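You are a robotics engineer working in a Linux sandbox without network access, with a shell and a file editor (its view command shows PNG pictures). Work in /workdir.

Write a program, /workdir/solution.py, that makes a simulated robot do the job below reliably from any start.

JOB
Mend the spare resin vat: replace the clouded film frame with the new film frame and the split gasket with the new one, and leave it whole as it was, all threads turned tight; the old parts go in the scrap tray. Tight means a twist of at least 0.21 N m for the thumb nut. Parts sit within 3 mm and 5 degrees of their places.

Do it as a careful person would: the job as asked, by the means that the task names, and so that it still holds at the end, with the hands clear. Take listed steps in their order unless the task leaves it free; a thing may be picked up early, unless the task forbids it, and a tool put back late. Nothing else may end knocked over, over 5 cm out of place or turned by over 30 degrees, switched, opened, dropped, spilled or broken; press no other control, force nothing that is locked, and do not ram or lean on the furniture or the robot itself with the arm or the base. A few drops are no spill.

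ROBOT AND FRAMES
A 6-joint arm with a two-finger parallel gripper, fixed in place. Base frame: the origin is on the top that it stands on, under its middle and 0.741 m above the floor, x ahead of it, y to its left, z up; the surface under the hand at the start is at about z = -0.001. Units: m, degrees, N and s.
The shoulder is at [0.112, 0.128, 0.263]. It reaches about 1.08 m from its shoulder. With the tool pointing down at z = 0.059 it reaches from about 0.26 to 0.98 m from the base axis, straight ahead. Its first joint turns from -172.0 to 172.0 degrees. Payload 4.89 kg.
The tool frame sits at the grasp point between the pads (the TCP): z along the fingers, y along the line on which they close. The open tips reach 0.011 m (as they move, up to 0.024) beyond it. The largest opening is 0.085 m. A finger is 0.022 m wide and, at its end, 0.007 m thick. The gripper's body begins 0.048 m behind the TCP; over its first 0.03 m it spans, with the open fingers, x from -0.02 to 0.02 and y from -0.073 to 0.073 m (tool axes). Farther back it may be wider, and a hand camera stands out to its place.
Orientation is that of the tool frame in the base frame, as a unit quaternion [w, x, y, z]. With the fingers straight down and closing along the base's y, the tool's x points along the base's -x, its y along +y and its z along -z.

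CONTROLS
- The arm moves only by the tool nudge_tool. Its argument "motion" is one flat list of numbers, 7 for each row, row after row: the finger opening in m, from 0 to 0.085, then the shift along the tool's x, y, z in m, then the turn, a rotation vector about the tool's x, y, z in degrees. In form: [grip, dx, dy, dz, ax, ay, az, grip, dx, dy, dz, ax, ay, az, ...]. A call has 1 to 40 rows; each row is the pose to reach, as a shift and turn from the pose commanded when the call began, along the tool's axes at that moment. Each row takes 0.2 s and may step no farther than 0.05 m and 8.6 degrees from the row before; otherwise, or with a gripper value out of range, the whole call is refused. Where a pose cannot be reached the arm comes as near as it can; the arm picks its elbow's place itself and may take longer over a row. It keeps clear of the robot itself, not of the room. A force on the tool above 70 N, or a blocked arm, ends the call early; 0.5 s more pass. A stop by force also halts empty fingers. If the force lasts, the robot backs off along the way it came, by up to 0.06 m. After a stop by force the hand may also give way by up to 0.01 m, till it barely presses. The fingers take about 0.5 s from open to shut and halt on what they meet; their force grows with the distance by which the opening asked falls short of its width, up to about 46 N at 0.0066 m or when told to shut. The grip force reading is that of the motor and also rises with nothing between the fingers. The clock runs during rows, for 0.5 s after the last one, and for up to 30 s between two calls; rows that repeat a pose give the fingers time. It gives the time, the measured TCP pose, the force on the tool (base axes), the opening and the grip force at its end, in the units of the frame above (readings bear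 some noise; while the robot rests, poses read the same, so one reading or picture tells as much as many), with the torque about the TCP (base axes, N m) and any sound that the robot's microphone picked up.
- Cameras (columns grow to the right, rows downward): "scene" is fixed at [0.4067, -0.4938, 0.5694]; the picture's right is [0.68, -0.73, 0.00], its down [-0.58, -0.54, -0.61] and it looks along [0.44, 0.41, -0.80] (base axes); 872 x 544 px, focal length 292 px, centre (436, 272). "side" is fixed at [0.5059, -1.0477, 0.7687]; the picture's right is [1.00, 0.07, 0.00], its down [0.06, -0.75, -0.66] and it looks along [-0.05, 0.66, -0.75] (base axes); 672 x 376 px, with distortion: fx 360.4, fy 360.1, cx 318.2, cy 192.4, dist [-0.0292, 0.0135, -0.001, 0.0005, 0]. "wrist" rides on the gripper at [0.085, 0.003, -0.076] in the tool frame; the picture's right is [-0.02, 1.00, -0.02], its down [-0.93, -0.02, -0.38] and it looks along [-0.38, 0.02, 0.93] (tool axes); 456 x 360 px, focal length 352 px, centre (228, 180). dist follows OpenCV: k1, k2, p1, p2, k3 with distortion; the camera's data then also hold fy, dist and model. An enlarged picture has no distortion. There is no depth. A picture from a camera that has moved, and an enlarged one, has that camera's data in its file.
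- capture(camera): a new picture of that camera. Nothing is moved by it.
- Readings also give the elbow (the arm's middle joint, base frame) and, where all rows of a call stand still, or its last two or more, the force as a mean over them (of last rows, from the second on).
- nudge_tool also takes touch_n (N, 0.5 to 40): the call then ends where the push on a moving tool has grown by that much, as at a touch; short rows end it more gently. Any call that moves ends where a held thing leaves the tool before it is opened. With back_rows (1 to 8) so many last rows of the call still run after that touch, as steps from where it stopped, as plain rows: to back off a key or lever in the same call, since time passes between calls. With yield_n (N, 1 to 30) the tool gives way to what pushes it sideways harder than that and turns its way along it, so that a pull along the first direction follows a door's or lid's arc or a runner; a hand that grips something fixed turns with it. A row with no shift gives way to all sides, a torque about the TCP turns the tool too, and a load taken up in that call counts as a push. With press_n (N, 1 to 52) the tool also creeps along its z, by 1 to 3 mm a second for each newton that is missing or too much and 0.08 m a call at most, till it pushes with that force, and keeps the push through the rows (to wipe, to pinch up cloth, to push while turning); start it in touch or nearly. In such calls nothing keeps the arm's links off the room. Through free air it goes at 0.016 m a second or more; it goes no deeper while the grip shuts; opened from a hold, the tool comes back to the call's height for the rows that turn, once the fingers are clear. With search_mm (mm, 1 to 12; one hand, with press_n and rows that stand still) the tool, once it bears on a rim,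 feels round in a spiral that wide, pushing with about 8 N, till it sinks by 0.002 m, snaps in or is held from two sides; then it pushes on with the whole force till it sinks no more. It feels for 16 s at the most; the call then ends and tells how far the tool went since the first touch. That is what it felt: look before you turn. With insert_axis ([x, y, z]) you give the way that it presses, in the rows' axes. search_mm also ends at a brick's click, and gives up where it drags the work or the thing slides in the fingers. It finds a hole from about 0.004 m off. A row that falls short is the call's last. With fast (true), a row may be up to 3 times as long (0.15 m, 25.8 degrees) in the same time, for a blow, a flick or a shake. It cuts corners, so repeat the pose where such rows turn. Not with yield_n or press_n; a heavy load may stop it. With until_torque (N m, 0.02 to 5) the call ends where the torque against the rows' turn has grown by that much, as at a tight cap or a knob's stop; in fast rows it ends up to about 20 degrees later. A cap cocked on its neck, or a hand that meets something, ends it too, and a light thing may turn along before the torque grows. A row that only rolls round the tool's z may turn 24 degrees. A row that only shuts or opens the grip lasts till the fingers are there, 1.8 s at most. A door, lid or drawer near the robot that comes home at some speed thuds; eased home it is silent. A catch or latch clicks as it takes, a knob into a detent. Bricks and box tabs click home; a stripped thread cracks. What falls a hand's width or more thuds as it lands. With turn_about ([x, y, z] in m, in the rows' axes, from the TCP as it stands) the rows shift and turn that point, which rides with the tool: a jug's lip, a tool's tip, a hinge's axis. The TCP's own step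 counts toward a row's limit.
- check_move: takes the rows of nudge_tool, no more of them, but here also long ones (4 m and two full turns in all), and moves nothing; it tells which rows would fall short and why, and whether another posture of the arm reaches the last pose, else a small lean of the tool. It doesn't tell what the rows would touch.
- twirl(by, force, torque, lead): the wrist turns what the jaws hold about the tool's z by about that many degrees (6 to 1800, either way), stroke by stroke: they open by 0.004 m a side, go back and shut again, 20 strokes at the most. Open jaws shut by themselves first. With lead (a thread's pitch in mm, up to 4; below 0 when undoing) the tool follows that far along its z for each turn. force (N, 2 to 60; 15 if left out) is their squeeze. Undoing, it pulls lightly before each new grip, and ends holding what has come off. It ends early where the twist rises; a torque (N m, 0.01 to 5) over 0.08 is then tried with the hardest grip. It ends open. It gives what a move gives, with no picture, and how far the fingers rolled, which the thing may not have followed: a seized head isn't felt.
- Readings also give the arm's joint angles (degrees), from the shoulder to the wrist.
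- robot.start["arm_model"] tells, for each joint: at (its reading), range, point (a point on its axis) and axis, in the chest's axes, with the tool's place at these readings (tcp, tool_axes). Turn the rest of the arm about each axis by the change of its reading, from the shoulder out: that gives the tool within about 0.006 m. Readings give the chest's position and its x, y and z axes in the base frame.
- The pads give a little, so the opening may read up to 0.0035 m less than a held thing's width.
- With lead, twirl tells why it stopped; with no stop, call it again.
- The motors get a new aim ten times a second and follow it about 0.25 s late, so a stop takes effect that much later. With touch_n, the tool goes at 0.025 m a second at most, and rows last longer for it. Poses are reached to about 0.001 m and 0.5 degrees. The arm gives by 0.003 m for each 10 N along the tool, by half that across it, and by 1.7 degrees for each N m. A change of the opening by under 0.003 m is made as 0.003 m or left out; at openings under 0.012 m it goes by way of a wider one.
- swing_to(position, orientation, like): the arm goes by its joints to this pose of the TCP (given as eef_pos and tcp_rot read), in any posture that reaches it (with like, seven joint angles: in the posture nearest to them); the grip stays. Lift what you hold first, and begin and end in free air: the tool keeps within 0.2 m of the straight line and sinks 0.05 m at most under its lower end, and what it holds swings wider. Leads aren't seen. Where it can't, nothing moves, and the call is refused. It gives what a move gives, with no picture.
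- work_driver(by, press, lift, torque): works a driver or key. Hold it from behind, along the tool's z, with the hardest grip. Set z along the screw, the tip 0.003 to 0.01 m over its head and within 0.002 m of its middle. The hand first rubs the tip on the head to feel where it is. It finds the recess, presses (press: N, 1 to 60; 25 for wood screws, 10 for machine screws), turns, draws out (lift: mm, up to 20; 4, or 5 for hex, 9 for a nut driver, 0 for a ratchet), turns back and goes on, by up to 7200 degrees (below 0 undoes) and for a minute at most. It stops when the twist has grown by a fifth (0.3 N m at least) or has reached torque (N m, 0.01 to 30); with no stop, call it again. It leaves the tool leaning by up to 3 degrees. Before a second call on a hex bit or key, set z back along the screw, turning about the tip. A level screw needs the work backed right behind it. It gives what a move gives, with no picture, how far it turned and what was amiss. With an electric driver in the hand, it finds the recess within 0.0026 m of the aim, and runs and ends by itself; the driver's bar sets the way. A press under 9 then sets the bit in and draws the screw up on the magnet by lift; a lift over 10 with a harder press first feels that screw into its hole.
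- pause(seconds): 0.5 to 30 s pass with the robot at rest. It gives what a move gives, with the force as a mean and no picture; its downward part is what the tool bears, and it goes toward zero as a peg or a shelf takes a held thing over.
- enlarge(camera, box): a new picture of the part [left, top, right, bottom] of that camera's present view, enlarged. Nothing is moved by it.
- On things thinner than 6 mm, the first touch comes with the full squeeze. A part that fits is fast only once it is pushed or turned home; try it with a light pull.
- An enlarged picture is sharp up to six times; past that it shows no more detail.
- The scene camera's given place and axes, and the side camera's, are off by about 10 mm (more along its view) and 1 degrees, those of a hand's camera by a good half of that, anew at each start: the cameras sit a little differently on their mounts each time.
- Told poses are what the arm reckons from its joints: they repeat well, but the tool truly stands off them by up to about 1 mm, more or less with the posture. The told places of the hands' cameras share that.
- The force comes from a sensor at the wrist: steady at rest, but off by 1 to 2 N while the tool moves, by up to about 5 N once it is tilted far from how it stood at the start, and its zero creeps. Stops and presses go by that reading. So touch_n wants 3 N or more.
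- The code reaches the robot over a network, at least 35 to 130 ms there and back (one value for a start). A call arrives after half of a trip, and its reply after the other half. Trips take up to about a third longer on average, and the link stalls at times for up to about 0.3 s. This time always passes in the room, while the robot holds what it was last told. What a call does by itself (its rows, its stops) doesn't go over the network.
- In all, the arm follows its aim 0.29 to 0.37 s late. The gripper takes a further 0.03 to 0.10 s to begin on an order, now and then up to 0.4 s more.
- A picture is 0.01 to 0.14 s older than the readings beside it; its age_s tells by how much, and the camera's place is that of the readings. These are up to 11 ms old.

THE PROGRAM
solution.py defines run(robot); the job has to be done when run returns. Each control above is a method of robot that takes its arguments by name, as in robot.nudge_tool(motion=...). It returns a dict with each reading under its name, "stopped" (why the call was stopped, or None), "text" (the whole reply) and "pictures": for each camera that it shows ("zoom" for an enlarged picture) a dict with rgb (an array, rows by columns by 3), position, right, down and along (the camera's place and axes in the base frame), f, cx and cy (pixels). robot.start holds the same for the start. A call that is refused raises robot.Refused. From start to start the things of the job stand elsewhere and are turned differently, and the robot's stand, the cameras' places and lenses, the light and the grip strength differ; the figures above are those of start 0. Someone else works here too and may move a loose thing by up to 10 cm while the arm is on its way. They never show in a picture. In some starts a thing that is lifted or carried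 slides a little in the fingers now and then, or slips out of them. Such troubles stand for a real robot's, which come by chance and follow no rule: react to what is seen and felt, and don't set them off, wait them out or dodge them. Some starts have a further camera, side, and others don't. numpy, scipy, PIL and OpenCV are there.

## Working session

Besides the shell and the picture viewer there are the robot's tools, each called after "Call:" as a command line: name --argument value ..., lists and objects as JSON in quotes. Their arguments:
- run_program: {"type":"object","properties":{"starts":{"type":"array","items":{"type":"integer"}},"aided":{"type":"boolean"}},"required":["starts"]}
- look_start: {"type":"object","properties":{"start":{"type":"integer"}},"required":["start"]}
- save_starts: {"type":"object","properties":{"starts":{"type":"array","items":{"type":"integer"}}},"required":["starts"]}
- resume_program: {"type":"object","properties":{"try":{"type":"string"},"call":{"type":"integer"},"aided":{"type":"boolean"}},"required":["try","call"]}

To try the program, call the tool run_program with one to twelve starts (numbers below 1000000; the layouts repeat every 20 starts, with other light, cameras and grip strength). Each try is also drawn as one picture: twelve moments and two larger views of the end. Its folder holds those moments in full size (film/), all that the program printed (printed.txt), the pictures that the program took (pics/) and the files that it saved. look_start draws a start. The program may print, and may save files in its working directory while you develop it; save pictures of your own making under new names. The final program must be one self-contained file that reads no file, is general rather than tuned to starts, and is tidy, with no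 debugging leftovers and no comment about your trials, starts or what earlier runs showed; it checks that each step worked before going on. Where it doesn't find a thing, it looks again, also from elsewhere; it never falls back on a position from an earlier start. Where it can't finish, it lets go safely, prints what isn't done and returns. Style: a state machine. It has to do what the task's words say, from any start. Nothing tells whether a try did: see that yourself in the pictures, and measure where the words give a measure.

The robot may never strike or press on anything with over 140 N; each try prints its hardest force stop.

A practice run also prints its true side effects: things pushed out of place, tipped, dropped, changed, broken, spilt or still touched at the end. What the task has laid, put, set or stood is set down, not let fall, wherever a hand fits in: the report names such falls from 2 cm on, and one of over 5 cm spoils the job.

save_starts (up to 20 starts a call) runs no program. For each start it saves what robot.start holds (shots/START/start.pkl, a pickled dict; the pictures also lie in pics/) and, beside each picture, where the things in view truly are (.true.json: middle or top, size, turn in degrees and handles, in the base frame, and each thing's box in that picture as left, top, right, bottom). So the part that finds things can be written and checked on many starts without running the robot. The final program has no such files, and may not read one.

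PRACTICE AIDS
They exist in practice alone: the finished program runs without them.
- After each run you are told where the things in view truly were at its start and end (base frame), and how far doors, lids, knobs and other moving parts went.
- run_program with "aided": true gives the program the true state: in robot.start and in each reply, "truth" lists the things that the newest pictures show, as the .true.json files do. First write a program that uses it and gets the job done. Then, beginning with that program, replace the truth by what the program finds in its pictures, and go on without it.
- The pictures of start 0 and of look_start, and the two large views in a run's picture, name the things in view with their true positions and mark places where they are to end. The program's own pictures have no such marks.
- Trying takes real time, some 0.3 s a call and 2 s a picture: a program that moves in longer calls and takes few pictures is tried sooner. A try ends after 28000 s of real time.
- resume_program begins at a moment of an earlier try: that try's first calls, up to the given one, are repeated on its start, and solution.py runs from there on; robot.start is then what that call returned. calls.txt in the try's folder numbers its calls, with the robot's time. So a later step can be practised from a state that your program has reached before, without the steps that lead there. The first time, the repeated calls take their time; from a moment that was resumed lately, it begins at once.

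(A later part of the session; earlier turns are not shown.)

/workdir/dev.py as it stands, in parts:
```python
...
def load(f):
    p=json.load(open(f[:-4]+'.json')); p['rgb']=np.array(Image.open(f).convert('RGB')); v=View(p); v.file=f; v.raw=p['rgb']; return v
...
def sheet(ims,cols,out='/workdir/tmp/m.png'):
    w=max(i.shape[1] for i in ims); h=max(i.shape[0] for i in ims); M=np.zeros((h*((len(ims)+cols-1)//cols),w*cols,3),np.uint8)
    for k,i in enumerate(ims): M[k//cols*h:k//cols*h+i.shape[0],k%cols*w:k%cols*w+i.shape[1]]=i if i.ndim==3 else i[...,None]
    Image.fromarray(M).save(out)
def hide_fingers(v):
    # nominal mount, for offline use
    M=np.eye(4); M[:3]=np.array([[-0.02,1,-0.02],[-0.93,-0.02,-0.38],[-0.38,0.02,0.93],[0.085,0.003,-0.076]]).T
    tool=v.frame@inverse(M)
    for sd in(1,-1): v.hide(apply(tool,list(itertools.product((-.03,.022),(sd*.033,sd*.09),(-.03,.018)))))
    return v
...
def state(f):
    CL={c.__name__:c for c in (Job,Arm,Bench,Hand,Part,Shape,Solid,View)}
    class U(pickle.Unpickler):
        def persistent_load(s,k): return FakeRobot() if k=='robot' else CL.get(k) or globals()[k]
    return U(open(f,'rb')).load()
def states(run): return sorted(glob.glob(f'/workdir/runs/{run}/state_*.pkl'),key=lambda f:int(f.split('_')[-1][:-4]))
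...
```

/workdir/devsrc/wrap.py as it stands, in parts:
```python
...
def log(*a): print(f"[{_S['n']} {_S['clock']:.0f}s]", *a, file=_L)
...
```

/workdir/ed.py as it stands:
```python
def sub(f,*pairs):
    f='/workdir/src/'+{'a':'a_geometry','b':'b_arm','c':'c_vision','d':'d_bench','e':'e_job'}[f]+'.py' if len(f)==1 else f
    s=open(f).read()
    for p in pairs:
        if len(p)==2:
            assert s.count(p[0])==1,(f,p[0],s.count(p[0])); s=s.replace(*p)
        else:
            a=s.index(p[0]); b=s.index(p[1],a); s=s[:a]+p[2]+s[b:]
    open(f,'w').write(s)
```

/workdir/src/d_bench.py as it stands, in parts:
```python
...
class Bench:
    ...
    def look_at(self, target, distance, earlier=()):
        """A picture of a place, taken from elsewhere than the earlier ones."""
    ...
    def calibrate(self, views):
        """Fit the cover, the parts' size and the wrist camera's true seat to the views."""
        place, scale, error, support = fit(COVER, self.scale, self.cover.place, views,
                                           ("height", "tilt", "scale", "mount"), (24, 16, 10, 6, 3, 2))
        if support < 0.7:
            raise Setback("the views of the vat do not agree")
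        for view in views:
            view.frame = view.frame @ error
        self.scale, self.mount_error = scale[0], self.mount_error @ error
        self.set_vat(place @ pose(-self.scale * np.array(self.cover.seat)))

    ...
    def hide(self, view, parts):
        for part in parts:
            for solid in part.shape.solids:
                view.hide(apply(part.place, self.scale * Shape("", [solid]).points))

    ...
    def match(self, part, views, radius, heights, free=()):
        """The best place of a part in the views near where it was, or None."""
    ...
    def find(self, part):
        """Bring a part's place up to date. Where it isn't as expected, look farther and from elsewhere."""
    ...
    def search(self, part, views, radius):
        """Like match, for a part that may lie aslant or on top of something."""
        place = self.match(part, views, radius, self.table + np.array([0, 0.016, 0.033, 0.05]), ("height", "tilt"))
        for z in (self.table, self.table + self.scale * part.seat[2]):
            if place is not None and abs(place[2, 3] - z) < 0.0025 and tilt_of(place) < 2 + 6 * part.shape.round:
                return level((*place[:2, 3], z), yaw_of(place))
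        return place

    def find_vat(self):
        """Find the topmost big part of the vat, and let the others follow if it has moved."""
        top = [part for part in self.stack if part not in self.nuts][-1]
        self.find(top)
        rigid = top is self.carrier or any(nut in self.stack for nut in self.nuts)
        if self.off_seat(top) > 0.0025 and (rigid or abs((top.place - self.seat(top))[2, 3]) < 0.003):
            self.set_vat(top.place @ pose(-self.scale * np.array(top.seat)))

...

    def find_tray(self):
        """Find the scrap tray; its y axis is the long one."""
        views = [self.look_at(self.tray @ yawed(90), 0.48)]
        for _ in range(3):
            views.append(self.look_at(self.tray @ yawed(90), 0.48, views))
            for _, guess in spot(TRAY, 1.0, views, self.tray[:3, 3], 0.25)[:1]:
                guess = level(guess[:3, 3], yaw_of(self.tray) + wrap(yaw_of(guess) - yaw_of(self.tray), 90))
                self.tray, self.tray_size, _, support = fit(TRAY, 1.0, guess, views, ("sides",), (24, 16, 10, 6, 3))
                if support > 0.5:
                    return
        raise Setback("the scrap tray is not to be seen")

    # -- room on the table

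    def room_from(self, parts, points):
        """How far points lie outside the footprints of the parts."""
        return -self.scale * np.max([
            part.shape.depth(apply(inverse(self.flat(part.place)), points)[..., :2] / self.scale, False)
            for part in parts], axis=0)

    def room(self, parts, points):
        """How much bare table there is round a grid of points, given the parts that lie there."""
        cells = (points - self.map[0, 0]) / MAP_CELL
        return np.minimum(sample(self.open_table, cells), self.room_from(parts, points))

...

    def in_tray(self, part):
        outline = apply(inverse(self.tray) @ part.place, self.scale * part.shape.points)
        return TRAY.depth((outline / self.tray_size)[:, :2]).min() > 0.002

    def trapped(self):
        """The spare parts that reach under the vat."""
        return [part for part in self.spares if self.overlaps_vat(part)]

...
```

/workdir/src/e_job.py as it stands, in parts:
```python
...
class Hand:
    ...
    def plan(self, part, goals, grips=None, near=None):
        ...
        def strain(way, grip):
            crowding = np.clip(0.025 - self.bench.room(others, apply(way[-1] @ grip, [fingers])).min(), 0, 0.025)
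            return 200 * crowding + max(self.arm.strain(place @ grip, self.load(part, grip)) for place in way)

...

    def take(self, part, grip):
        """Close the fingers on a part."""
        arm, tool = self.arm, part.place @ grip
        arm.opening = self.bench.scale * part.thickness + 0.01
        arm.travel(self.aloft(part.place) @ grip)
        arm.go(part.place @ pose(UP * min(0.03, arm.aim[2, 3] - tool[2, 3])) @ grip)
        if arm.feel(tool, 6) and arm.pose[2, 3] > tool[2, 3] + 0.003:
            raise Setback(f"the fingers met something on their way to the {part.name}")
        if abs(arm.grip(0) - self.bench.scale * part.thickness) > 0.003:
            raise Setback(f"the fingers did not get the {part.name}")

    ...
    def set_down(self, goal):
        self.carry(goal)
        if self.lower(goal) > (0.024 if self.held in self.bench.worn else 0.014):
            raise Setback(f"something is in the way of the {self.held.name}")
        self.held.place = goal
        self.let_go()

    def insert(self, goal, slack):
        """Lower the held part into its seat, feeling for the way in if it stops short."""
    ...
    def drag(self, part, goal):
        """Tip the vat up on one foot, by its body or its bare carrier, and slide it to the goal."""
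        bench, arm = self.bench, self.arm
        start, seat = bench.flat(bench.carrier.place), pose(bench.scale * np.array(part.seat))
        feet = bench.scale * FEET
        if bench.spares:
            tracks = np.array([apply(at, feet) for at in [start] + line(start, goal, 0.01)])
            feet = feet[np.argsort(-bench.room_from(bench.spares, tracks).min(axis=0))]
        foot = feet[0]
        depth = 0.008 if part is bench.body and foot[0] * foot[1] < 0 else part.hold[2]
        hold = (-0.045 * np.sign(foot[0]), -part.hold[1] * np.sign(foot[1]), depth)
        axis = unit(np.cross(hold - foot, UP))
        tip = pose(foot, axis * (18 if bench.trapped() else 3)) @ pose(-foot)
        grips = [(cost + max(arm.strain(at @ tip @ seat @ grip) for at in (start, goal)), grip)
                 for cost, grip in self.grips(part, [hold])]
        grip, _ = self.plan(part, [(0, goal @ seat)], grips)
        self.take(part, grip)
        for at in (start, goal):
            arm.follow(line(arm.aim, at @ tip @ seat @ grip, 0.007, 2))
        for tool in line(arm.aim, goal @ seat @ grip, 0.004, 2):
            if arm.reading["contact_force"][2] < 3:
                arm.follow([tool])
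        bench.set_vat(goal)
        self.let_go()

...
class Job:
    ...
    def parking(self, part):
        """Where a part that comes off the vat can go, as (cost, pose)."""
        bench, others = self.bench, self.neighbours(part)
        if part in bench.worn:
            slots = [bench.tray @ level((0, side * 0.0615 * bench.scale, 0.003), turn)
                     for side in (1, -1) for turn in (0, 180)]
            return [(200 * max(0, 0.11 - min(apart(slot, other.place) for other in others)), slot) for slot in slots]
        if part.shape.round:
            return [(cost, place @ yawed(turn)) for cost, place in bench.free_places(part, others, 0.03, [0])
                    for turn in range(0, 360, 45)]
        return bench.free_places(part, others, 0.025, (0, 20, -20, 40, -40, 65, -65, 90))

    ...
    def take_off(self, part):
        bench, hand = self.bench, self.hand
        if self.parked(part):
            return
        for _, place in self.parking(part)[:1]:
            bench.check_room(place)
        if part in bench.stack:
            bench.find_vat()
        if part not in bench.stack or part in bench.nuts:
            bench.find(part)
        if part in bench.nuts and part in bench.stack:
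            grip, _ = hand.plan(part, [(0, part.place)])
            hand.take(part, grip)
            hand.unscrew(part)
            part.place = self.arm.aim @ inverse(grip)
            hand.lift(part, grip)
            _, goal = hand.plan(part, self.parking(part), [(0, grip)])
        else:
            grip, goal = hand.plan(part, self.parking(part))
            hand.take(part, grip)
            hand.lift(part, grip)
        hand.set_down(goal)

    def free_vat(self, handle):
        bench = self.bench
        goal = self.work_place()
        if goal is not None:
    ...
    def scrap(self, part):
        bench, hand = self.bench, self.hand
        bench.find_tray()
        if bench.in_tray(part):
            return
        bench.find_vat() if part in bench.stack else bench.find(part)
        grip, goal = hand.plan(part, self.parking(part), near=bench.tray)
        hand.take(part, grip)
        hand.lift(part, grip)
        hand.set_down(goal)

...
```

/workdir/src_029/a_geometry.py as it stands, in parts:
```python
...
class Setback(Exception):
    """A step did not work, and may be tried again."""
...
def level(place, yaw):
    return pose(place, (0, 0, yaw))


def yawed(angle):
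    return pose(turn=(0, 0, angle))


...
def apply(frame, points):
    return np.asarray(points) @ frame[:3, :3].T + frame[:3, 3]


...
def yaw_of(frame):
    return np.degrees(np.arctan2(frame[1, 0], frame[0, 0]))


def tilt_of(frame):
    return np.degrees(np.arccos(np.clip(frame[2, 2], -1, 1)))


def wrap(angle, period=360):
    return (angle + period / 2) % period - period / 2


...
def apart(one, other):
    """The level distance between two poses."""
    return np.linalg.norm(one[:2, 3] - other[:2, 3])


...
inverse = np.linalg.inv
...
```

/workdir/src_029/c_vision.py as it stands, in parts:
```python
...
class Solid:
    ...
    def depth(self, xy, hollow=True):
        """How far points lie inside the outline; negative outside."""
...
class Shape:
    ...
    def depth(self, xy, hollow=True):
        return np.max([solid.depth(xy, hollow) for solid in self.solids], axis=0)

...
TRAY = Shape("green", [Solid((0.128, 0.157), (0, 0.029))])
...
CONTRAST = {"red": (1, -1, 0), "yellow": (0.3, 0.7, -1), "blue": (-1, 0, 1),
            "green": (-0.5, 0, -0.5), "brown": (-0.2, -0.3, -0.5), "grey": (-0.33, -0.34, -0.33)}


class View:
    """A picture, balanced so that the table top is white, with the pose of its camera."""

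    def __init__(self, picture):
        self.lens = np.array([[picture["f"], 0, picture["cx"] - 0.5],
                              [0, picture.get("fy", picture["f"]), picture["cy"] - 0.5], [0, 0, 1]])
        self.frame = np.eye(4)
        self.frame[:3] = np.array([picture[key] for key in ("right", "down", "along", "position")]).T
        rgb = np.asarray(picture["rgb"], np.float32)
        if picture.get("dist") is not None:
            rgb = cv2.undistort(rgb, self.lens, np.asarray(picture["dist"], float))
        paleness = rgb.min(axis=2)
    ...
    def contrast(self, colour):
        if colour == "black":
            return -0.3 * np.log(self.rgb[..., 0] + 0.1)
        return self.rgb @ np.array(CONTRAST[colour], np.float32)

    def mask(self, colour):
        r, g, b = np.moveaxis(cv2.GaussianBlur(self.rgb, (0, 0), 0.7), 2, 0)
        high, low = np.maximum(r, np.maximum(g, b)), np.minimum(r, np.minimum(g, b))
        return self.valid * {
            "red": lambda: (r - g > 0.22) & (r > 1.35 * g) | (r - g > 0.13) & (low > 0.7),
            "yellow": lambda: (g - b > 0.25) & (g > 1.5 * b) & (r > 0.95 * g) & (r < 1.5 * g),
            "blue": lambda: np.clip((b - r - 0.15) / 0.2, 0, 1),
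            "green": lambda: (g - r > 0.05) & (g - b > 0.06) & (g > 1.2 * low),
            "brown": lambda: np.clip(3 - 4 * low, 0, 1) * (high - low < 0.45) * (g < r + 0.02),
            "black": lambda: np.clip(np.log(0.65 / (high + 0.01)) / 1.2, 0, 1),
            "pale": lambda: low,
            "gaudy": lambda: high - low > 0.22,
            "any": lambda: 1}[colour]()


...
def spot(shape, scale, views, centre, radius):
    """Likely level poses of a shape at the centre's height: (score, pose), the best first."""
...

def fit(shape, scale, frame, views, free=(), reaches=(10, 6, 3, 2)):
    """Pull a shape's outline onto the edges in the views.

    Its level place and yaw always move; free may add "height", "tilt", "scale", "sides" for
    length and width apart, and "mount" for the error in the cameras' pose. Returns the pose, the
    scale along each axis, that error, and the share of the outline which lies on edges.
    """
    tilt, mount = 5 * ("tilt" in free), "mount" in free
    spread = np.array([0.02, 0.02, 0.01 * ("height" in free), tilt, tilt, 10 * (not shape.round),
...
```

```bash
cd /workdir; cat > lf <<'E'
#!/bin/bash
W=${W:-175} ./lg $1 $2 $3 | grep -v "] fit\|] spot\|] short\|w 0.08[45]"
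E
chmod +x lf; ./lg 031_start4 0 999 STATE | sed -n 7,10p; n=$(grep "STATE scrap the clouded" runs/031_start4/log.txt | head -1 | sed 's/\[\([0-9]*\).*/\1/'); W=250 ./lf 031_start4 $n $((n+30)); echo; ./lf 031_start1 330 380
```

```text
[326 434s] STATE scrap the split gasket
[352 475s] STATE scrap the clouded frame
[380 518s] STATE free the new parts
[440 592s] STATE free the new parts
[352 475s] . n 3 [0.2071, -0.8413, 0.0992] j6 3.2 F [0.7, 0.6, -1.4] T [-0.06, 0.08, 0.01] w 0.016 
[352 475s] STATE scrap the clouded frame
[358 481s] tray (172.8,-879.2,-10.3 y87.9 t0.0) [{'name': 'scrap tray', 'top': [0.2, -0.878, -0.006], 'size': [0.266, 0.284], 'yaw': -92.0}, {'name': 'scrap tray', 'centre': [0.2, -0.878, 0.006], 'size': [0.277, 0.294, 0.032], 'yaw': -92.0, 'tilt': 0
[364 488s] found clouded frame (199.7,-645.1,-0.3 y176.3 t0.0) ERR [-0.3 -0.1 -0.9] yaw 0.3 truetilt 0
[366 488s] plan clouded frame grip (-0.0,55.6,30.5 y180.0 t0.0) goal (111.8,-877.0,-7.3 y-92.1 t0.0) strain [0.0, 0.0]
[368 495s] . n 22 [0.1923, -0.6939, 0.1113] j6 72.3 F [0.1, 0.9, -0.8] T [-0.1, 0.01, 0.03] w 0.0148 
[369 496s] . n 3 [0.1957, -0.701, 0.0996] j6 94.0 F [0.4, 0.8, -1.9] T [-0.08, 0.02, 0.04] w 0.0148 
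[370 497s] . n 1 [0.1956, -0.7004, 0.0601] j6 93.8 F [-0.2, 1.9, -0.8] T [-0.25, -0.03, 0.03] w 0.0148 
[371 499s] . n 8 {'touch_n': 6} [0.1957, -0.6999, 0.0299] j6 93.7 F [0.1, 1.2, -0.1] T [-0.15, 0.01, 0.04] w 0.0148 
[372 500s] . n 1 [0.1957, -0.6999, 0.03] j6 93.7 F [0.28, 1.36, 0.41] T [-0.19, 0.01, 0.03] w 0.0048 
[373 504s] . n 18 {'touch_n': 7} [0.1956, -0.7005, 0.0997] j6 93.7 F [0.0, 1.3, -2.5] T [-0.21, -0.02, 0.02] w 0.0048 
[375 508s] . n 13 [0.1674, -0.879, 0.0993] j6 0.4 F [0.6, 1.5, -1.9] T [-0.2, -0.01, 0.01] w 0.0048 
[376 512s] . n 22 {'touch_n': 4} [0.1673, -0.8802, 0.0484] j6 0.8 F [-0.1, 1.9, 1.1] T [-0.25, 0.24, -0.03] w 0.0048 TOUCH r16
[377 514s] . n 9 {'touch_n': 4} [0.1676, -0.8791, 0.0282] j6 0.4 F [0.3, 0.2, 1.7] T [-0.08, 0.27, 0.09] w 0.0068 TOUCH r8
[378 515s] . n 4 {'touch_n': 4} [0.1681, -0.879, 0.0286] j6 0.3 F [0.3, 0.1, 2.6] T [-0.06, 0.52, 0.11] w 0.0068 TOUCH r3
[378 515s] lowered clouded frame 5.4
[379 517s] . n 1 [0.1685, -0.8788, 0.028] j6 0.2 F [0.58, 1.24, -0.24] T [-0.12, 0.03, 0.02] w 0.018 
[380 518s] . n 3 [0.1667, -0.8786, 0.0967] j6 -0.1 F [-0.2, 1.4, -1.4] T [-0.18, -0.06, 0.01] w 0.018 
[380 518s] STATE free the new parts

[330 472s] . n 22 {'touch_n': 7} [0.5923, -0.3071, 0.039] j6 3.4 F [-0.9, -0.1, -1.9] T [-0.02, -0.2, -0.02] w 0.0084 TOUCH r22
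[330 472s] lowered vat body -0.3
[331 474s] . n 1 [0.5916, -0.3066, 0.0381] j6 3.3 F [-0.43, 0.07, -0.16] T [-0.06, -0.05, -0.03] w 0.0192 
[332 476s] . n 3 [0.5915, -0.3066, 0.1047] j6 3.3 F [-0.3, 0.2, -0.6] T [-0.06, -0.05, -0.01] w 0.0192 
[332 476s] STATE scrap the split gasket
[338 482s] tray (693.3,-578.7,-2.9 y51.8 t0.0) [{'name': 'scrap tray', 'top': [0.697, -0.574, 0.002], 'size': [0.255, 0.323], 'yaw': -38.0}, {'name': 'scrap tray', 'centre': [
[345 492s] found split gasket (436.8,-375.9,9.9 y134.3 t0.0) ERR [-0.2 0.1 -0.8] yaw 0.3 truetilt 0
[347 492s] plan split gasket grip (-38.4,-55.2,30.4 y0.0 t0.0) goal (645.7,-541.1,0.1 y51.8 t0.0) strain [0.0, 0.0]
[349 496s] . n 12 [0.5027, -0.365, 0.1063] j6 -7.0 F [-0.4, 0.2, 0.3] T [-0.03, -0.04, -0.01] w 0.0149 
[350 497s] . n 1 [0.5036, -0.3653, 0.0709] j6 -7.5 F [-0.2, -0.3, 0.3] T [0.04, -0.04, -0.01] w 0.0149 
[351 499s] . n 8 {'touch_n': 6} [0.5035, -0.3651, 0.0478] j6 -7.5 F [-0.6, -0.1, 1.2] T [0.05, -0.09, -0.01] w 0.0149 TOUCH r8
[352 500s] . n 2 {'touch_n': 6} [0.5034, -0.3651, 0.0478] j6 -7.5 F [-0.3, 0.0, 0.7] T [-0.01, -0.06, -0.03] w 0.0149 TOUCH r2
[352 500s] SETBACK scrap the fingers met something on their way to the split gasket
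[352 500s] RECOVER
[353 502s] . n 1 [0.5033, -0.3651, 0.0478] j6 -7.0 F [-0.89, -0.23, 0.43] T [-0.04, -0.07, -0.02] w 0.0256 
[354 503s] . n 3 [0.5032, -0.3646, 0.1055] j6 -7.0 F [-0.3, -0.1, 0.0] T [0.03, -0.04, -0.02] w 0.0256 
[354 503s] STATE scrap the split gasket
[360 509s] tray (697.4,-573.0,-2.9 y51.9 t0.0) [{'name': 'scrap tray', 'top': [0.697, -0.574, 0.002], 'size': [0.255, 0.323], 'yaw': -38.0}, {'name': 'scrap tray', 'centre': [
[367 519s] found split gasket (436.7,-375.7,9.9 y134.3 t0.0) ERR [-0.3 0.3 -0.8] yaw 0.3 truetilt 0
[369 519s] plan split gasket grip (-38.4,-55.2,30.4 y0.0 t0.0) goal (649.7,-535.6,0.1 y51.9 t0.0) strain [0.0, 0.0]
[371 523s] . n 12 [0.5034, -0.3655, 0.1067] j6 -7.0 F [-0.4, -0.2, -0.3] T [0.02, -0.05, -0.03] w 0.0156 
[372 524s] . n 1 [0.5035, -0.3645, 0.0705] j6 -6.9 F [0.2, 0.3, -0.1] T [-0.06, 0.0, -0.02] w 0.0152 
[373 526s] . n 8 {'touch_n': 6} [0.5033, -0.3648, 0.0399] j6 -7.6 F [0.0, 0.1, -0.1] T [-0.03, 0.02, -0.01] w 0.0152 
[374 528s] . n 1 [0.5034, -0.3648, 0.0403] j6 -7.4 F [-0.04, 0.09, 0.11] T [0.06, 0.02, -0.02] w 0.0048 
[375 532s] . n 17 {'touch_n': 7} [0.5028, -0.3646, 0.1062] j6 -7.5 F [-0.3, -0.2, -1.0] T [0.02, -0.08, -0.04] w 0.0048 
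[377 535s] . n 12 [0.6687, -0.6, 0.1061] j6 74.6 F [-0.3, 0.0, -0.7] T [-0.08, -0.04, -0.04] w 0.0048 
[378 540s] . n 21 {'touch_n': 4} [0.6696, -0.6006, 0.0308] j6 74.6 F [-0.4, -0.2, 0.3] T [-0.02, -0.06, -0.02] w 0.0048 TOUCH r21
[378 540s] lowered split gasket 0.3
[379 541s] . n 1 [0.6696, -0.6006, 0.0308] j6 74.6 F [-0.18, -0.23, -0.37] T [0.05, 0.02, -0.01] w 0.0159 
[380 543s] . n 3 [0.669, -0.6003, 0.1058] j6 74.6 F [-0.2, 0.2, -0.9] T [-0.03, -0.03, -0.04] w 0.0159 
[380 543s] STATE scrap the clouded frame
```

View /workdir/runs/031_start4/film.png

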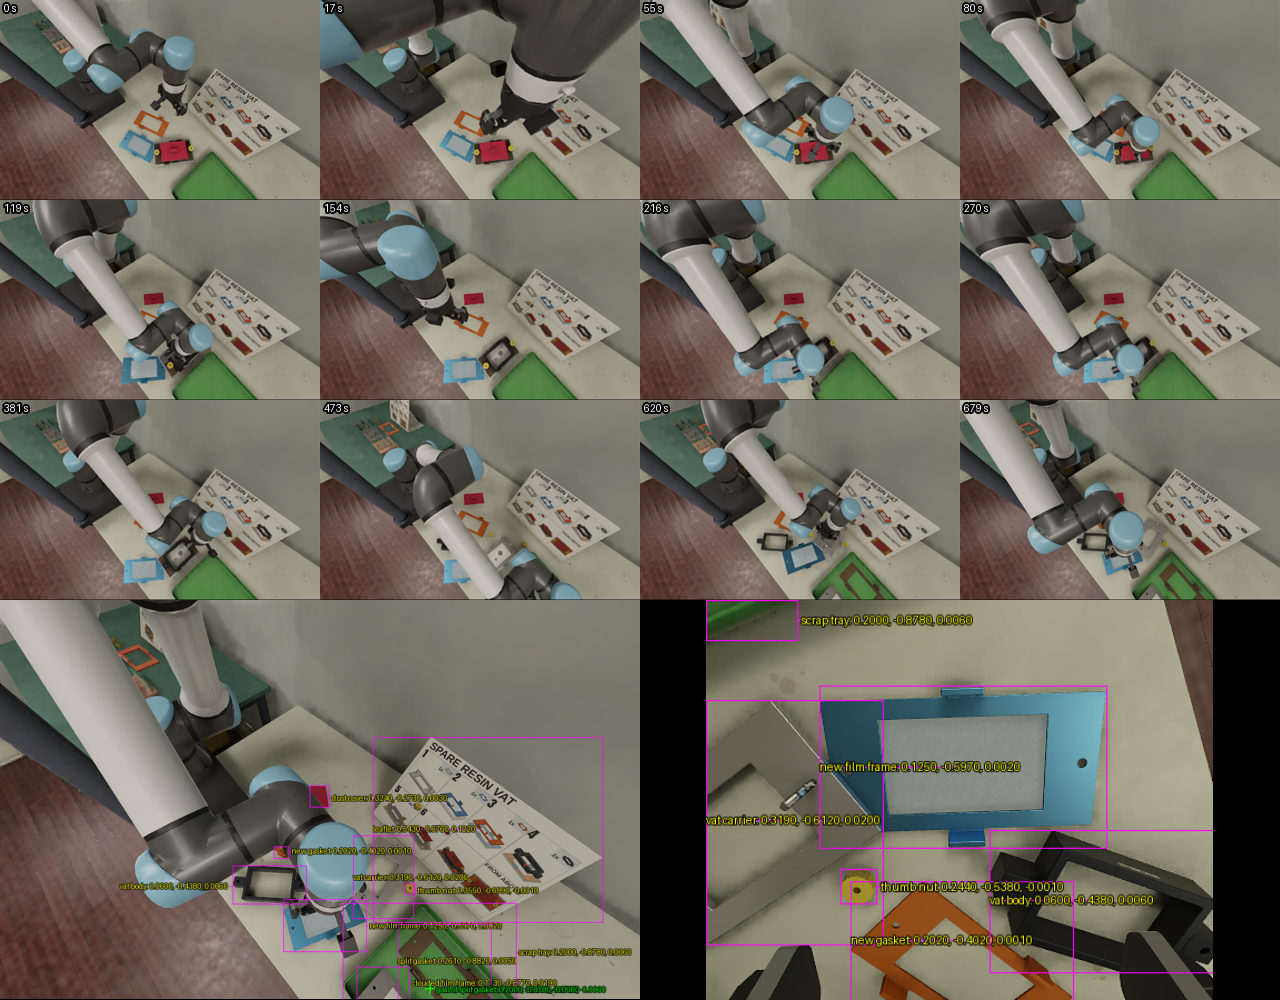

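```bash
cd /workdir && cat > tmp/trays.py <<'E'
from dev import *
import re,ast
def tray_cases(pat=('028*','029*','031*')):
    out=[]
    for d in sorted(sum([glob.glob('runs/'+p) for p in pat],[])):
        calls=[l.split() for l in open(d+'/calls.txt')]; caps=[int(c[0]) for c in calls if len(c)>3 and c[3]=='capture']
        pics=[f for f in sorted(glob.glob(d+'/pics/*.png'),key=lambda f:int(os.path.basename(f).split('_')[0])) if not os.path.basename(f).startswith('000')]
        if len(pics)!=len(caps): print('skip',d,len(pics),len(caps)); continue
        st=states(d[5:])
        for l in open(d+'/log.txt'):
            m=re.match(r'\[(\d+) \S+  tray \(.*?\) (\[.*\])',l)
            if not m: continue
            n=int(m[1]); t=ast.literal_eval(m[2])[0]; s=[x for x in st if int(x.split('_')[-1][:-4])<n][-1]; n0=int(s.split('_')[-1][:-4])
            b=state(s).bench; vs=[]
            for c,f in zip(caps,pics):
                if n0<c<=n:
                    v=hide_fingers(load(f)); v.frame=v.frame@b.mount_error; v.hide(b.leaflet); vs.append(v)
            out.append((d[5:]+':'+str(n),b,vs,t))
    return out
if __name__=='__main__':
  ims=[]
  for name,b,vs,t in tray_cases():
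    row=name
    guess=spot(TRAY,1.0,vs,b.tray[:3,3],.25)[0][1]; guess=level(guess[:3,3],yaw_of(b.tray)+wrap(yaw_of(guess)-yaw_of(b.tray),90))
    row+=f" spot {((guess[:2,3]-t['top'][:2])*1000).round()}"
    old=View.contrast
    for mode in (0,1):
        if mode: View.contrast=lambda s,c: np.float32(0.3)*cv2.GaussianBlur(s.mask(c),(0,0),.7)
        p,sz,_,sup=fit(TRAY,1.0,guess,vs,("sides",),(24,16,10,6,3))
        row+=f" | {((p[:2,3]-t['top'][:2])*1000).round()} {wrap(yaw_of(p)-t['yaw'],180):.0f} sz {((np.sort(2*TRAY.half*sz[:2])-np.sort(t['size']))*1000).round()} {sup:.2f}"
        if name.startswith('031_start4:358') and not mode: ims+=[v.raw for v in vs]
    View.contrast=old
    print(row)
  sheet(ims,2)
E
./py tmp/trays.py
```

```text
028_start14:282 spot [-2. -5.] | [-1. -4.] 0 sz [8. 5.] 0.70 | [-2. -3.] -0 sz [13. 12.] 0.98
028_start14:305 spot [-1.  0.] | [-1. -3.] 0 sz [8. 4.] 0.75 | [-1. -3.] -0 sz [13. 12.] 0.96
028_start18:287 spot [ 1. -2.] | [ 2. -1.] -0 sz [7. 4.] 0.71 | [ 1. -0.] -0 sz [10. 10.] 0.77
028_start18:333 spot [ 2. -5.] | [ 2. -1.] -0 sz [6. 5.] 0.78 | [ 1. -0.] -0 sz [10. 10.] 0.83
028_start18:365 spot [ 2. -5.] | [ 2. -1.] -0 sz [6. 5.] 0.79 | [ 1. -0.] -0 sz [ 9. 10.] 0.82
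028_start18:402 spot [ 2. -4.] | [ 2. -0.] -0 sz [7. 5.] 0.77 | [1. 1.] -0 sz [ 9. 10.] 0.81
028_start19:252 spot [ 3. -1.] | [0. 1.] 0 sz [8. 5.] 0.82 | [-0. -1.] 0 sz [ 9. 10.] 0.78
028_start36:321 spot [-4.  3.] | [ 3. -4.] 0 sz [ 7. 19.] 0.92 | [ 0. -0.] 0 sz [11. 11.] 0.97
028_start36:382 spot [-2.  2.] | [-1. -1.] 0 sz [9. 6.] 0.93 | [ 1. -0.] 0 sz [11.  9.] 0.93
028_start5:306 spot [-2. -1.] | [ 1. -1.] 0 sz [8. 8.] 0.85 | [1. 1.] 0 sz [11. 13.] 0.98
028_start5:329 spot [ 1. -1.] | [ 2. -1.] 0 sz [8. 8.] 0.89 | [1. 1.] 0 sz [11. 13.] 0.98
028_start8:278 spot [-4. -7.] | [2. 4.] 0 sz [ 6. 16.] 0.90 | [0. 1.] 0 sz [8. 8.] 0.99
028_start8:301 spot [-4. -5.] | [3. 4.] 0 sz [ 5. 16.] 0.82 | [0. 1.] 0 sz [8. 8.] 0.99
029_start10:277 spot [-0. -2.] | [ 1. -0.] 0 sz [7. 5.] 0.94 | [-1.  0.] 0 sz [10.  9.] 0.99
029_start10:299 spot [ 1. -8.] | [ 1. -0.] 0 sz [7. 5.] 0.92 | [-1.  0.] 0 sz [11.  9.] 0.99
029_start11:375 spot [0. 1.] | [1. 1.] -0 sz [7. 8.] 0.83 | [-0.  1.] -0 sz [10. 12.] 0.96
029_start11:397 spot [1. 1.] | [1. 1.] -0 sz [8. 7.] 0.86 | [0. 1.] -0 sz [10. 12.] 0.99
029_start13:278 spot [ 3. -4.] | [-0.  0.] -0 sz [9. 8.] 0.83 | [-1. -0.] -0 sz [10. 10.] 0.87
029_start13:300 spot [-0. -7.] | [-1. -0.] -0 sz [10.  9.] 0.84 | [-1. -0.] -0 sz [10. 10.] 0.88
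029_start15:280 spot [-3.  1.] | [ 0. -1.] -0 sz [8. 5.] 0.96 | [-1. -3.] -0 sz [ 9. 10.] 0.99
029_start15:302 spot [ 0. -5.] | [ 0. -1.] -0 sz [7. 5.] 0.98 | [-1. -3.] -0 sz [ 8. 10.] 0.99
029_start17:254 spot [-2. -0.] | [-1.  1.] 0 sz [7. 6.] 0.98 | [ 0. -1.] 0 sz [10. 11.] 0.99
029_start17:279 spot [-1.  1.] | [-1.  1.] 0 sz [7. 6.] 0.97 | [ 0. -1.] 0 sz [10. 11.] 0.98
029_start19:246 spot [ 3. -1.] | [ 0. -0.] 0 sz [9. 4.] 0.82 | [-0. -1.] 0 sz [9. 9.] 0.78
029_start19:269 spot [ 4. -0.] | [1. 0.] 0 sz [9. 5.] 0.79 | [ 0. -0.] 0 sz [ 9. 10.] 0.72
029_start2:320 spot [-0. -0.] | [ 2. -5.] 1 sz [ 7. 17.] 0.68 | [ 1. -1.] 0 sz [13. 11.] 0.89
029_start2:368 spot [ 22. -28.] | [ 3. -3.] 1 sz [10. 16.] 0.69 | [ 1. -1.] 0 sz [13. 11.] 0.87
029_start3:286 spot [3. 2.] | [0. 1.] 0 sz [7. 8.] 0.82 | [0. 0.] 0 sz [ 8. 11.] 1.00
029_start3:308 spot [0. 1.] | [2. 0.] 0 sz [4. 7.] 0.85 | [1. 0.] 0 sz [ 9. 11.] 0.98
029_start36:310 spot [-4.  3.] | [ 3. -4.] 0 sz [ 8. 19.] 0.92 | [ 0. -0.] 0 sz [11. 11.] 0.97
029_start36:368 spot [-5.  4.] | [ 3. -4.] 0 sz [ 9. 18.] 0.80 | [ 1. -0.] 0 sz [11.  9.] 0.89
029_start6:286 spot [2. 1.] | [-1. -6.] -0 sz [ 7. 19.] 0.78 | [-1. -1.] -0 sz [9. 9.] 0.98
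029_start6:322 spot [-1. -3.] | [-1. -5.] -0 sz [ 7. 13.] 0.71 | [-1. -1.] -0 sz [ 9. 10.] 0.97
029_start9:283 spot [-2. -0.] | [-2.  0.] 0 sz [2. 7.] 0.83 | [-1. -1.] 0 sz [8. 9.] 0.98
029_start9:306 spot [-2.  0.] | [ -3. -10.] 1 sz [23.  7.] 0.73 | [-2. -0.] 0 sz [8. 9.] 0.96
031_start0:367 spot [0. 3.] | [5. 4.] 0 sz [ 3. 16.] 0.95 | [1. 2.] 0 sz [7. 9.] 0.95
031_start0:406 spot [1. 0.] | [4. 4.] 0 sz [ 3. 15.] 0.95 | [1. 2.] 0 sz [8. 9.] 0.96
031_start0:445 spot [0. 0.] | [4. 4.] 0 sz [ 3. 15.] 0.96 | [1. 2.] 0 sz [8. 9.] 0.98
031_start0:484 spot [0. 0.] | [4. 4.] 0 sz [ 3. 15.] 0.93 | [1. 2.] 0 sz [8. 9.] 0.96
031_start0:523 spot [4. 4.] | [4. 5.] 0 sz [ 3. 16.] 0.98 | [1. 2.] 0 sz [8. 9.] 0.96
031_start1:338 spot [0. 2.] | [1. 2.] 90 sz [7. 0.] 0.85 | [0. 1.] 90 sz [10. 10.] 0.96
031_start1:360 spot [0. 3.] | [0. 1.] 90 sz [7. 3.] 0.85 | [-0.  1.] 90 sz [10. 11.] 0.98
031_start1:386 spot [0. 1.] | [22. 28.] 90 sz [  2. -61.] 0.78 | [0. 1.] 90 sz [10. 11.] 0.95
031_start11:375 spot [0. 0.] | [0. 0.] -0 sz [7. 6.] 0.95 | [-0.  1.] -0 sz [ 9. 12.] 0.98
031_start11:403 spot [1. 0.] | [1. 1.] -0 sz [7. 6.] 0.94 | [0. 1.] -0 sz [10. 12.] 0.99
031_start4:332 spot [2. 5.] | [ 1. -2.] -0 sz [10.  7.] 0.91 | [ 1. -1.] -0 sz [12. 12.] 0.91
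031_start4:358 spot [-43.   2.] | [-31.  -1.] -0 sz [ 9. 70.] 0.70 | [-56.   1.] -0 sz [12. 14.] 0.43
```

```bash
cd /workdir && python3 - <<'E'
from ed import sub
sub('c',('''            "green": (-0.5, 0, -0.5), "brown"''','''            "brown"'''),
("""        return self.rgb @ np.array(CONTRAST""","""        if colour == "green":
            return 0.3 * cv2.GaussianBlur(self.mask(colour), (0, 0), 0.7)
        return self.rgb @ np.array(CONTRAST"""),
('"green": lambda: (g - r > 0.05) & (g - b > 0.06) & (g > 1.2 * low),','"green": lambda: ndimage.binary_fill_holes((g - r > 0.05) & (g - b > 0.06) & (g > 1.2 * low)),'))
sub('d',("    def find_tray(self):","    # -- room on the table",'''    def find_tray(self):
        views = [self.look_at(self.tray @ yawed(90), 0.48)]
        for _ in range(3):
            views.append(self.look_at(self.tray @ yawed(90), 0.48, views))
            for _, guess in spot(TRAY, 1.0, views, self.tray[:3, 3], 0.25)[:1]:
                self.tray, self.tray_size, _, support = fit(TRAY, 1.0, guess, views, ("sides",), COARSE)
                if support > 0.55:
                    return
        raise Setback("the scrap tray is not to be seen")

'''),
("    def in_tray(self, part):","    def trapped",'''    def tray_margin(self, part, place):
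        """How far inside the tray's rim a part lies at this place."""
        outline = apply(inverse(self.tray) @ place, self.scale * part.shape.points)
        return TRAY.depth((outline / self.tray_size)[:, :2]).min()

    def in_tray(self, part):
        self.find_tray()
        return self.tray_margin(part, part.place) > 0.003

'''),
('("height", "tilt", "scale", "mount"), (24, 16, 10, 6, 3, 2))','("height", "tilt", "scale", "mount"), COARSE)'))
sub('c',("def fit(shape, scale, frame, views, free=(), reaches=(10, 6, 3, 2)):","def fit(shape, scale, frame, views, free=(), reaches=FINE):"),
("\n\n\nclass View:","\nCOARSE, FINE = (24, 16, 10, 6, 3, 2), (10, 6, 3, 2)\n\n\nclass View:"))
sub('e',("""            slots = [bench.tray @ level(""","        if part.shape.round:\n            return [(cost, place @","""            slots = [bench.tray @ yawed(side) @ level((0, 0.0615 * bench.scale, 0.003), turn)
                     for side in (0, 90, 180, 270) for turn in (0, 180)]
            return [(400 * max(0, 0.11 - min(apart(slot, other.place) for other in others))
                     + 300 * max(0, 0.02 - bench.tray_margin(part, slot)), slot) for slot in slots]
"""),
("""        bench.find_tray()
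        if bench.in_tray(part):
            return
        bench.find_vat() if part in bench.stack else bench.find(part)
""","""        if bench.in_tray(part):
            return
        if part in bench.stack:
            bench.find_vat()
        else:
            bench.find(part)
"""),
("""        hand.set_down(goal)

    def fetch""","""        hand.set_down(goal)
        if not bench.in_tray(part):
            raise Setback(f"the {part.name} is not in the tray")

    def fetch"""),
("""            crowding = np.clip(0.025 - self.bench.room(others, apply(way[-1] @ grip, [fingers])).min(), 0, 0.025)
""","""            rooms = [self.bench.room([other], apply(way[-1] @ grip, [fingers])).min() for other in others]
            crowding = sum(set(np.clip(0.025 - np.array(rooms), 0, 0.025)))
"""),
("def take(self, part, grip):","def take(self, part, grip, slack=0.003):"),
("tool[2, 3] + 0.003:","tool[2, 3] + slack:"),
("""        self.take(part, grip)
        for at in (start, goal)""","""        self.take(part, grip, 0.007)
        for at in (start, goal)"""),
("(18 if bench.trapped()","(16 if bench.trapped()"),
("others, 0.025, (0, 20,","others, 0.032, (0, 20,"))
E
cat > tmp/trays2.py <<'E'
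import sys; sys.path.insert(0,'tmp')
from trays import *
for name,b,vs,t in tray_cases():
    g=spot(TRAY,1.0,vs,b.tray[:3,3],.25)[0][1]
    p,sz,_,sup=fit(TRAY,1.0,g,vs,("sides",),COARSE)
    row=f"{name} spot {((g[:2,3]-t['top'][:2])*1000).round()} {((p[:2,3]-t['top'][:2])*1000).round()} {wrap(yaw_of(p)-t['yaw'],180):.0f} sz {((np.sort(2*TRAY.half*sz[:2])-np.sort(t['size']))*1000).round()} {sup:.2f}"
    if b.old_gasket not in b.stack and apart(b.old_gasket.place,p)<.1:
        q=b.search(b.old_gasket,vs,.16); row+=' gasket '+('None' if q is None else f"{((q-b.old_gasket.place)[:3,3]*1000).round()} t{tilt_of(q):.0f}")
        print(row)
    elif np.abs(p[:2,3]-t['top'][:2]).max()>.003 or sup<.8: print(row)
E
./py tmp/trays2.py
```

```text
028_start14:282 spot [-2. -5.] [-2. -3.] -0 sz [13. 12.] 0.98
028_start14:305 spot [-1.  0.] [-1. -3.] -0 sz [13. 12.] 0.96 gasket [-0. -1.  2.] t0
028_start18:287 spot [ 1. -2.] [ 1. -0.] -0 sz [10. 10.] 0.76
028_start18:402 spot [ 2. -4.] [1. 1.] -0 sz [ 9. 10.] 0.79 gasket [ 1.  1. -0.] t1
028_start19:252 spot [ 3. -1.] [-0. -1.] 0 sz [ 9. 10.] 0.74
028_start36:382 spot [-2.  2.] [ 1. -0.] 0 sz [11.  9.] 0.94 gasket [-0.  0. -3.] t0
028_start5:329 spot [ 1. -1.] [1. 1.] 0 sz [11. 13.] 0.98 gasket [ 1. -1.  1.] t1
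028_start8:301 spot [-4. -5.] [0. 1.] 0 sz [8. 8.] 0.99 gasket [-1.  0. -0.] t1
029_start10:299 spot [ 1. -8.] [-1.  0.] 0 sz [11.  9.] 0.99 gasket [0. 0. 1.] t0
029_start11:397 spot [1. 1.] [0. 1.] -0 sz [10. 12.] 0.99 gasket [1. 0. 0.] t1
029_start13:300 spot [-0. -7.] [-1. -0.] -0 sz [10. 10.] 0.88 gasket [ 0. -1. -0.] t0
029_start15:302 spot [ 0. -5.] [-1. -3.] -0 sz [ 8. 10.] 0.99 gasket [ 0. -0.  1.] t0
029_start17:279 spot [-1.  1.] [ 0. -1.] 0 sz [10. 11.] 0.98 gasket [ 1. -0.  1.] t1
029_start19:246 spot [ 3. -1.] [-0. -1.] 0 sz [ 9. 10.] 0.77
029_start19:269 spot [ 4. -0.] [ 0. -0.] 0 sz [ 9. 10.] 0.69 gasket [ 0.  0. -3.] t0
029_start2:368 spot [-2. -0.] [ 1. -1.] 0 sz [13. 11.] 0.86 gasket [ 0. -0.  1.] t0
029_start3:308 spot [0. 1.] [1. 0.] 0 sz [ 9. 11.] 0.98 gasket [ 0. -1.  1.] t0
029_start36:368 spot [-5.  4.] [ 1. -0.] 0 sz [11. 10.] 0.90 gasket [-0.  0. -3.] t0
029_start6:322 spot [-1. -3.] [-1. -1.] -0 sz [ 9. 10.] 0.97 gasket [-1. -0.  0.] t1
029_start9:306 spot [-2.  0.] [-2. -0.] 0 sz [8. 9.] 0.96 gasket [-0. -1.  0.] t0
031_start1:386 spot [0. 1.] [0. 1.] -0 sz [10. 11.] 0.95 gasket [-0. -1. -3.] t0
031_start11:403 spot [1. 0.] [0. 1.] -0 sz [10. 12.] 0.99 gasket [-1.  0. -0.] t1
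031_start4:358 spot [ 5. -6.] [ 1. -2.] -0 sz [12. 11.] 0.89 gasket [-0. -0.  1.] t0
```

```bash
cd /workdir && ls && wc -l src/*.py && cat build.py
```

```text
build.py
dev.py
devsrc
ed.py
lf
lg
lib0.py
mont.py
pics
py
runs
shots
solution.py
src
src_028
src_029
start0
tmp
tq.py
   85 src/a_geometry.py
  225 src/b_arm.py
  309 src/c_vision.py
  342 src/d_bench.py
  454 src/e_job.py
 1415 total
"""build.py final | build.py [stop=N] [resume=runs/X/state_N.pkl] [extra=file]"""
import sys,glob,base64,zlib
a=dict(x.split('=') for x in sys.argv[1:] if '=' in x)
s=''.join(open(f).read() for f in sorted(glob.glob('/workdir/src/*.py')))
if 'final' not in sys.argv:
    r=a.get('resume'); n=int(r.split('_')[-1][:-4]) if r else 0
    s+=f"\n\nSTOP={a.get('stop',0)}; CALL0={n}; CHEAT={a.get('cheat',0)}\nRESUME={base64.b64encode(open(r,'rb').read()) if r else None!r}\n"
    s+=open(a['extra']).read() if 'extra' in a else "def EXTRA(job): job.run()\n"
    s+=open('/workdir/devsrc/wrap.py').read()
open('/workdir/solution.py','w').write(s); compile(s,'solution.py','exec'); print(len(s.split('\n')),'lines')
```

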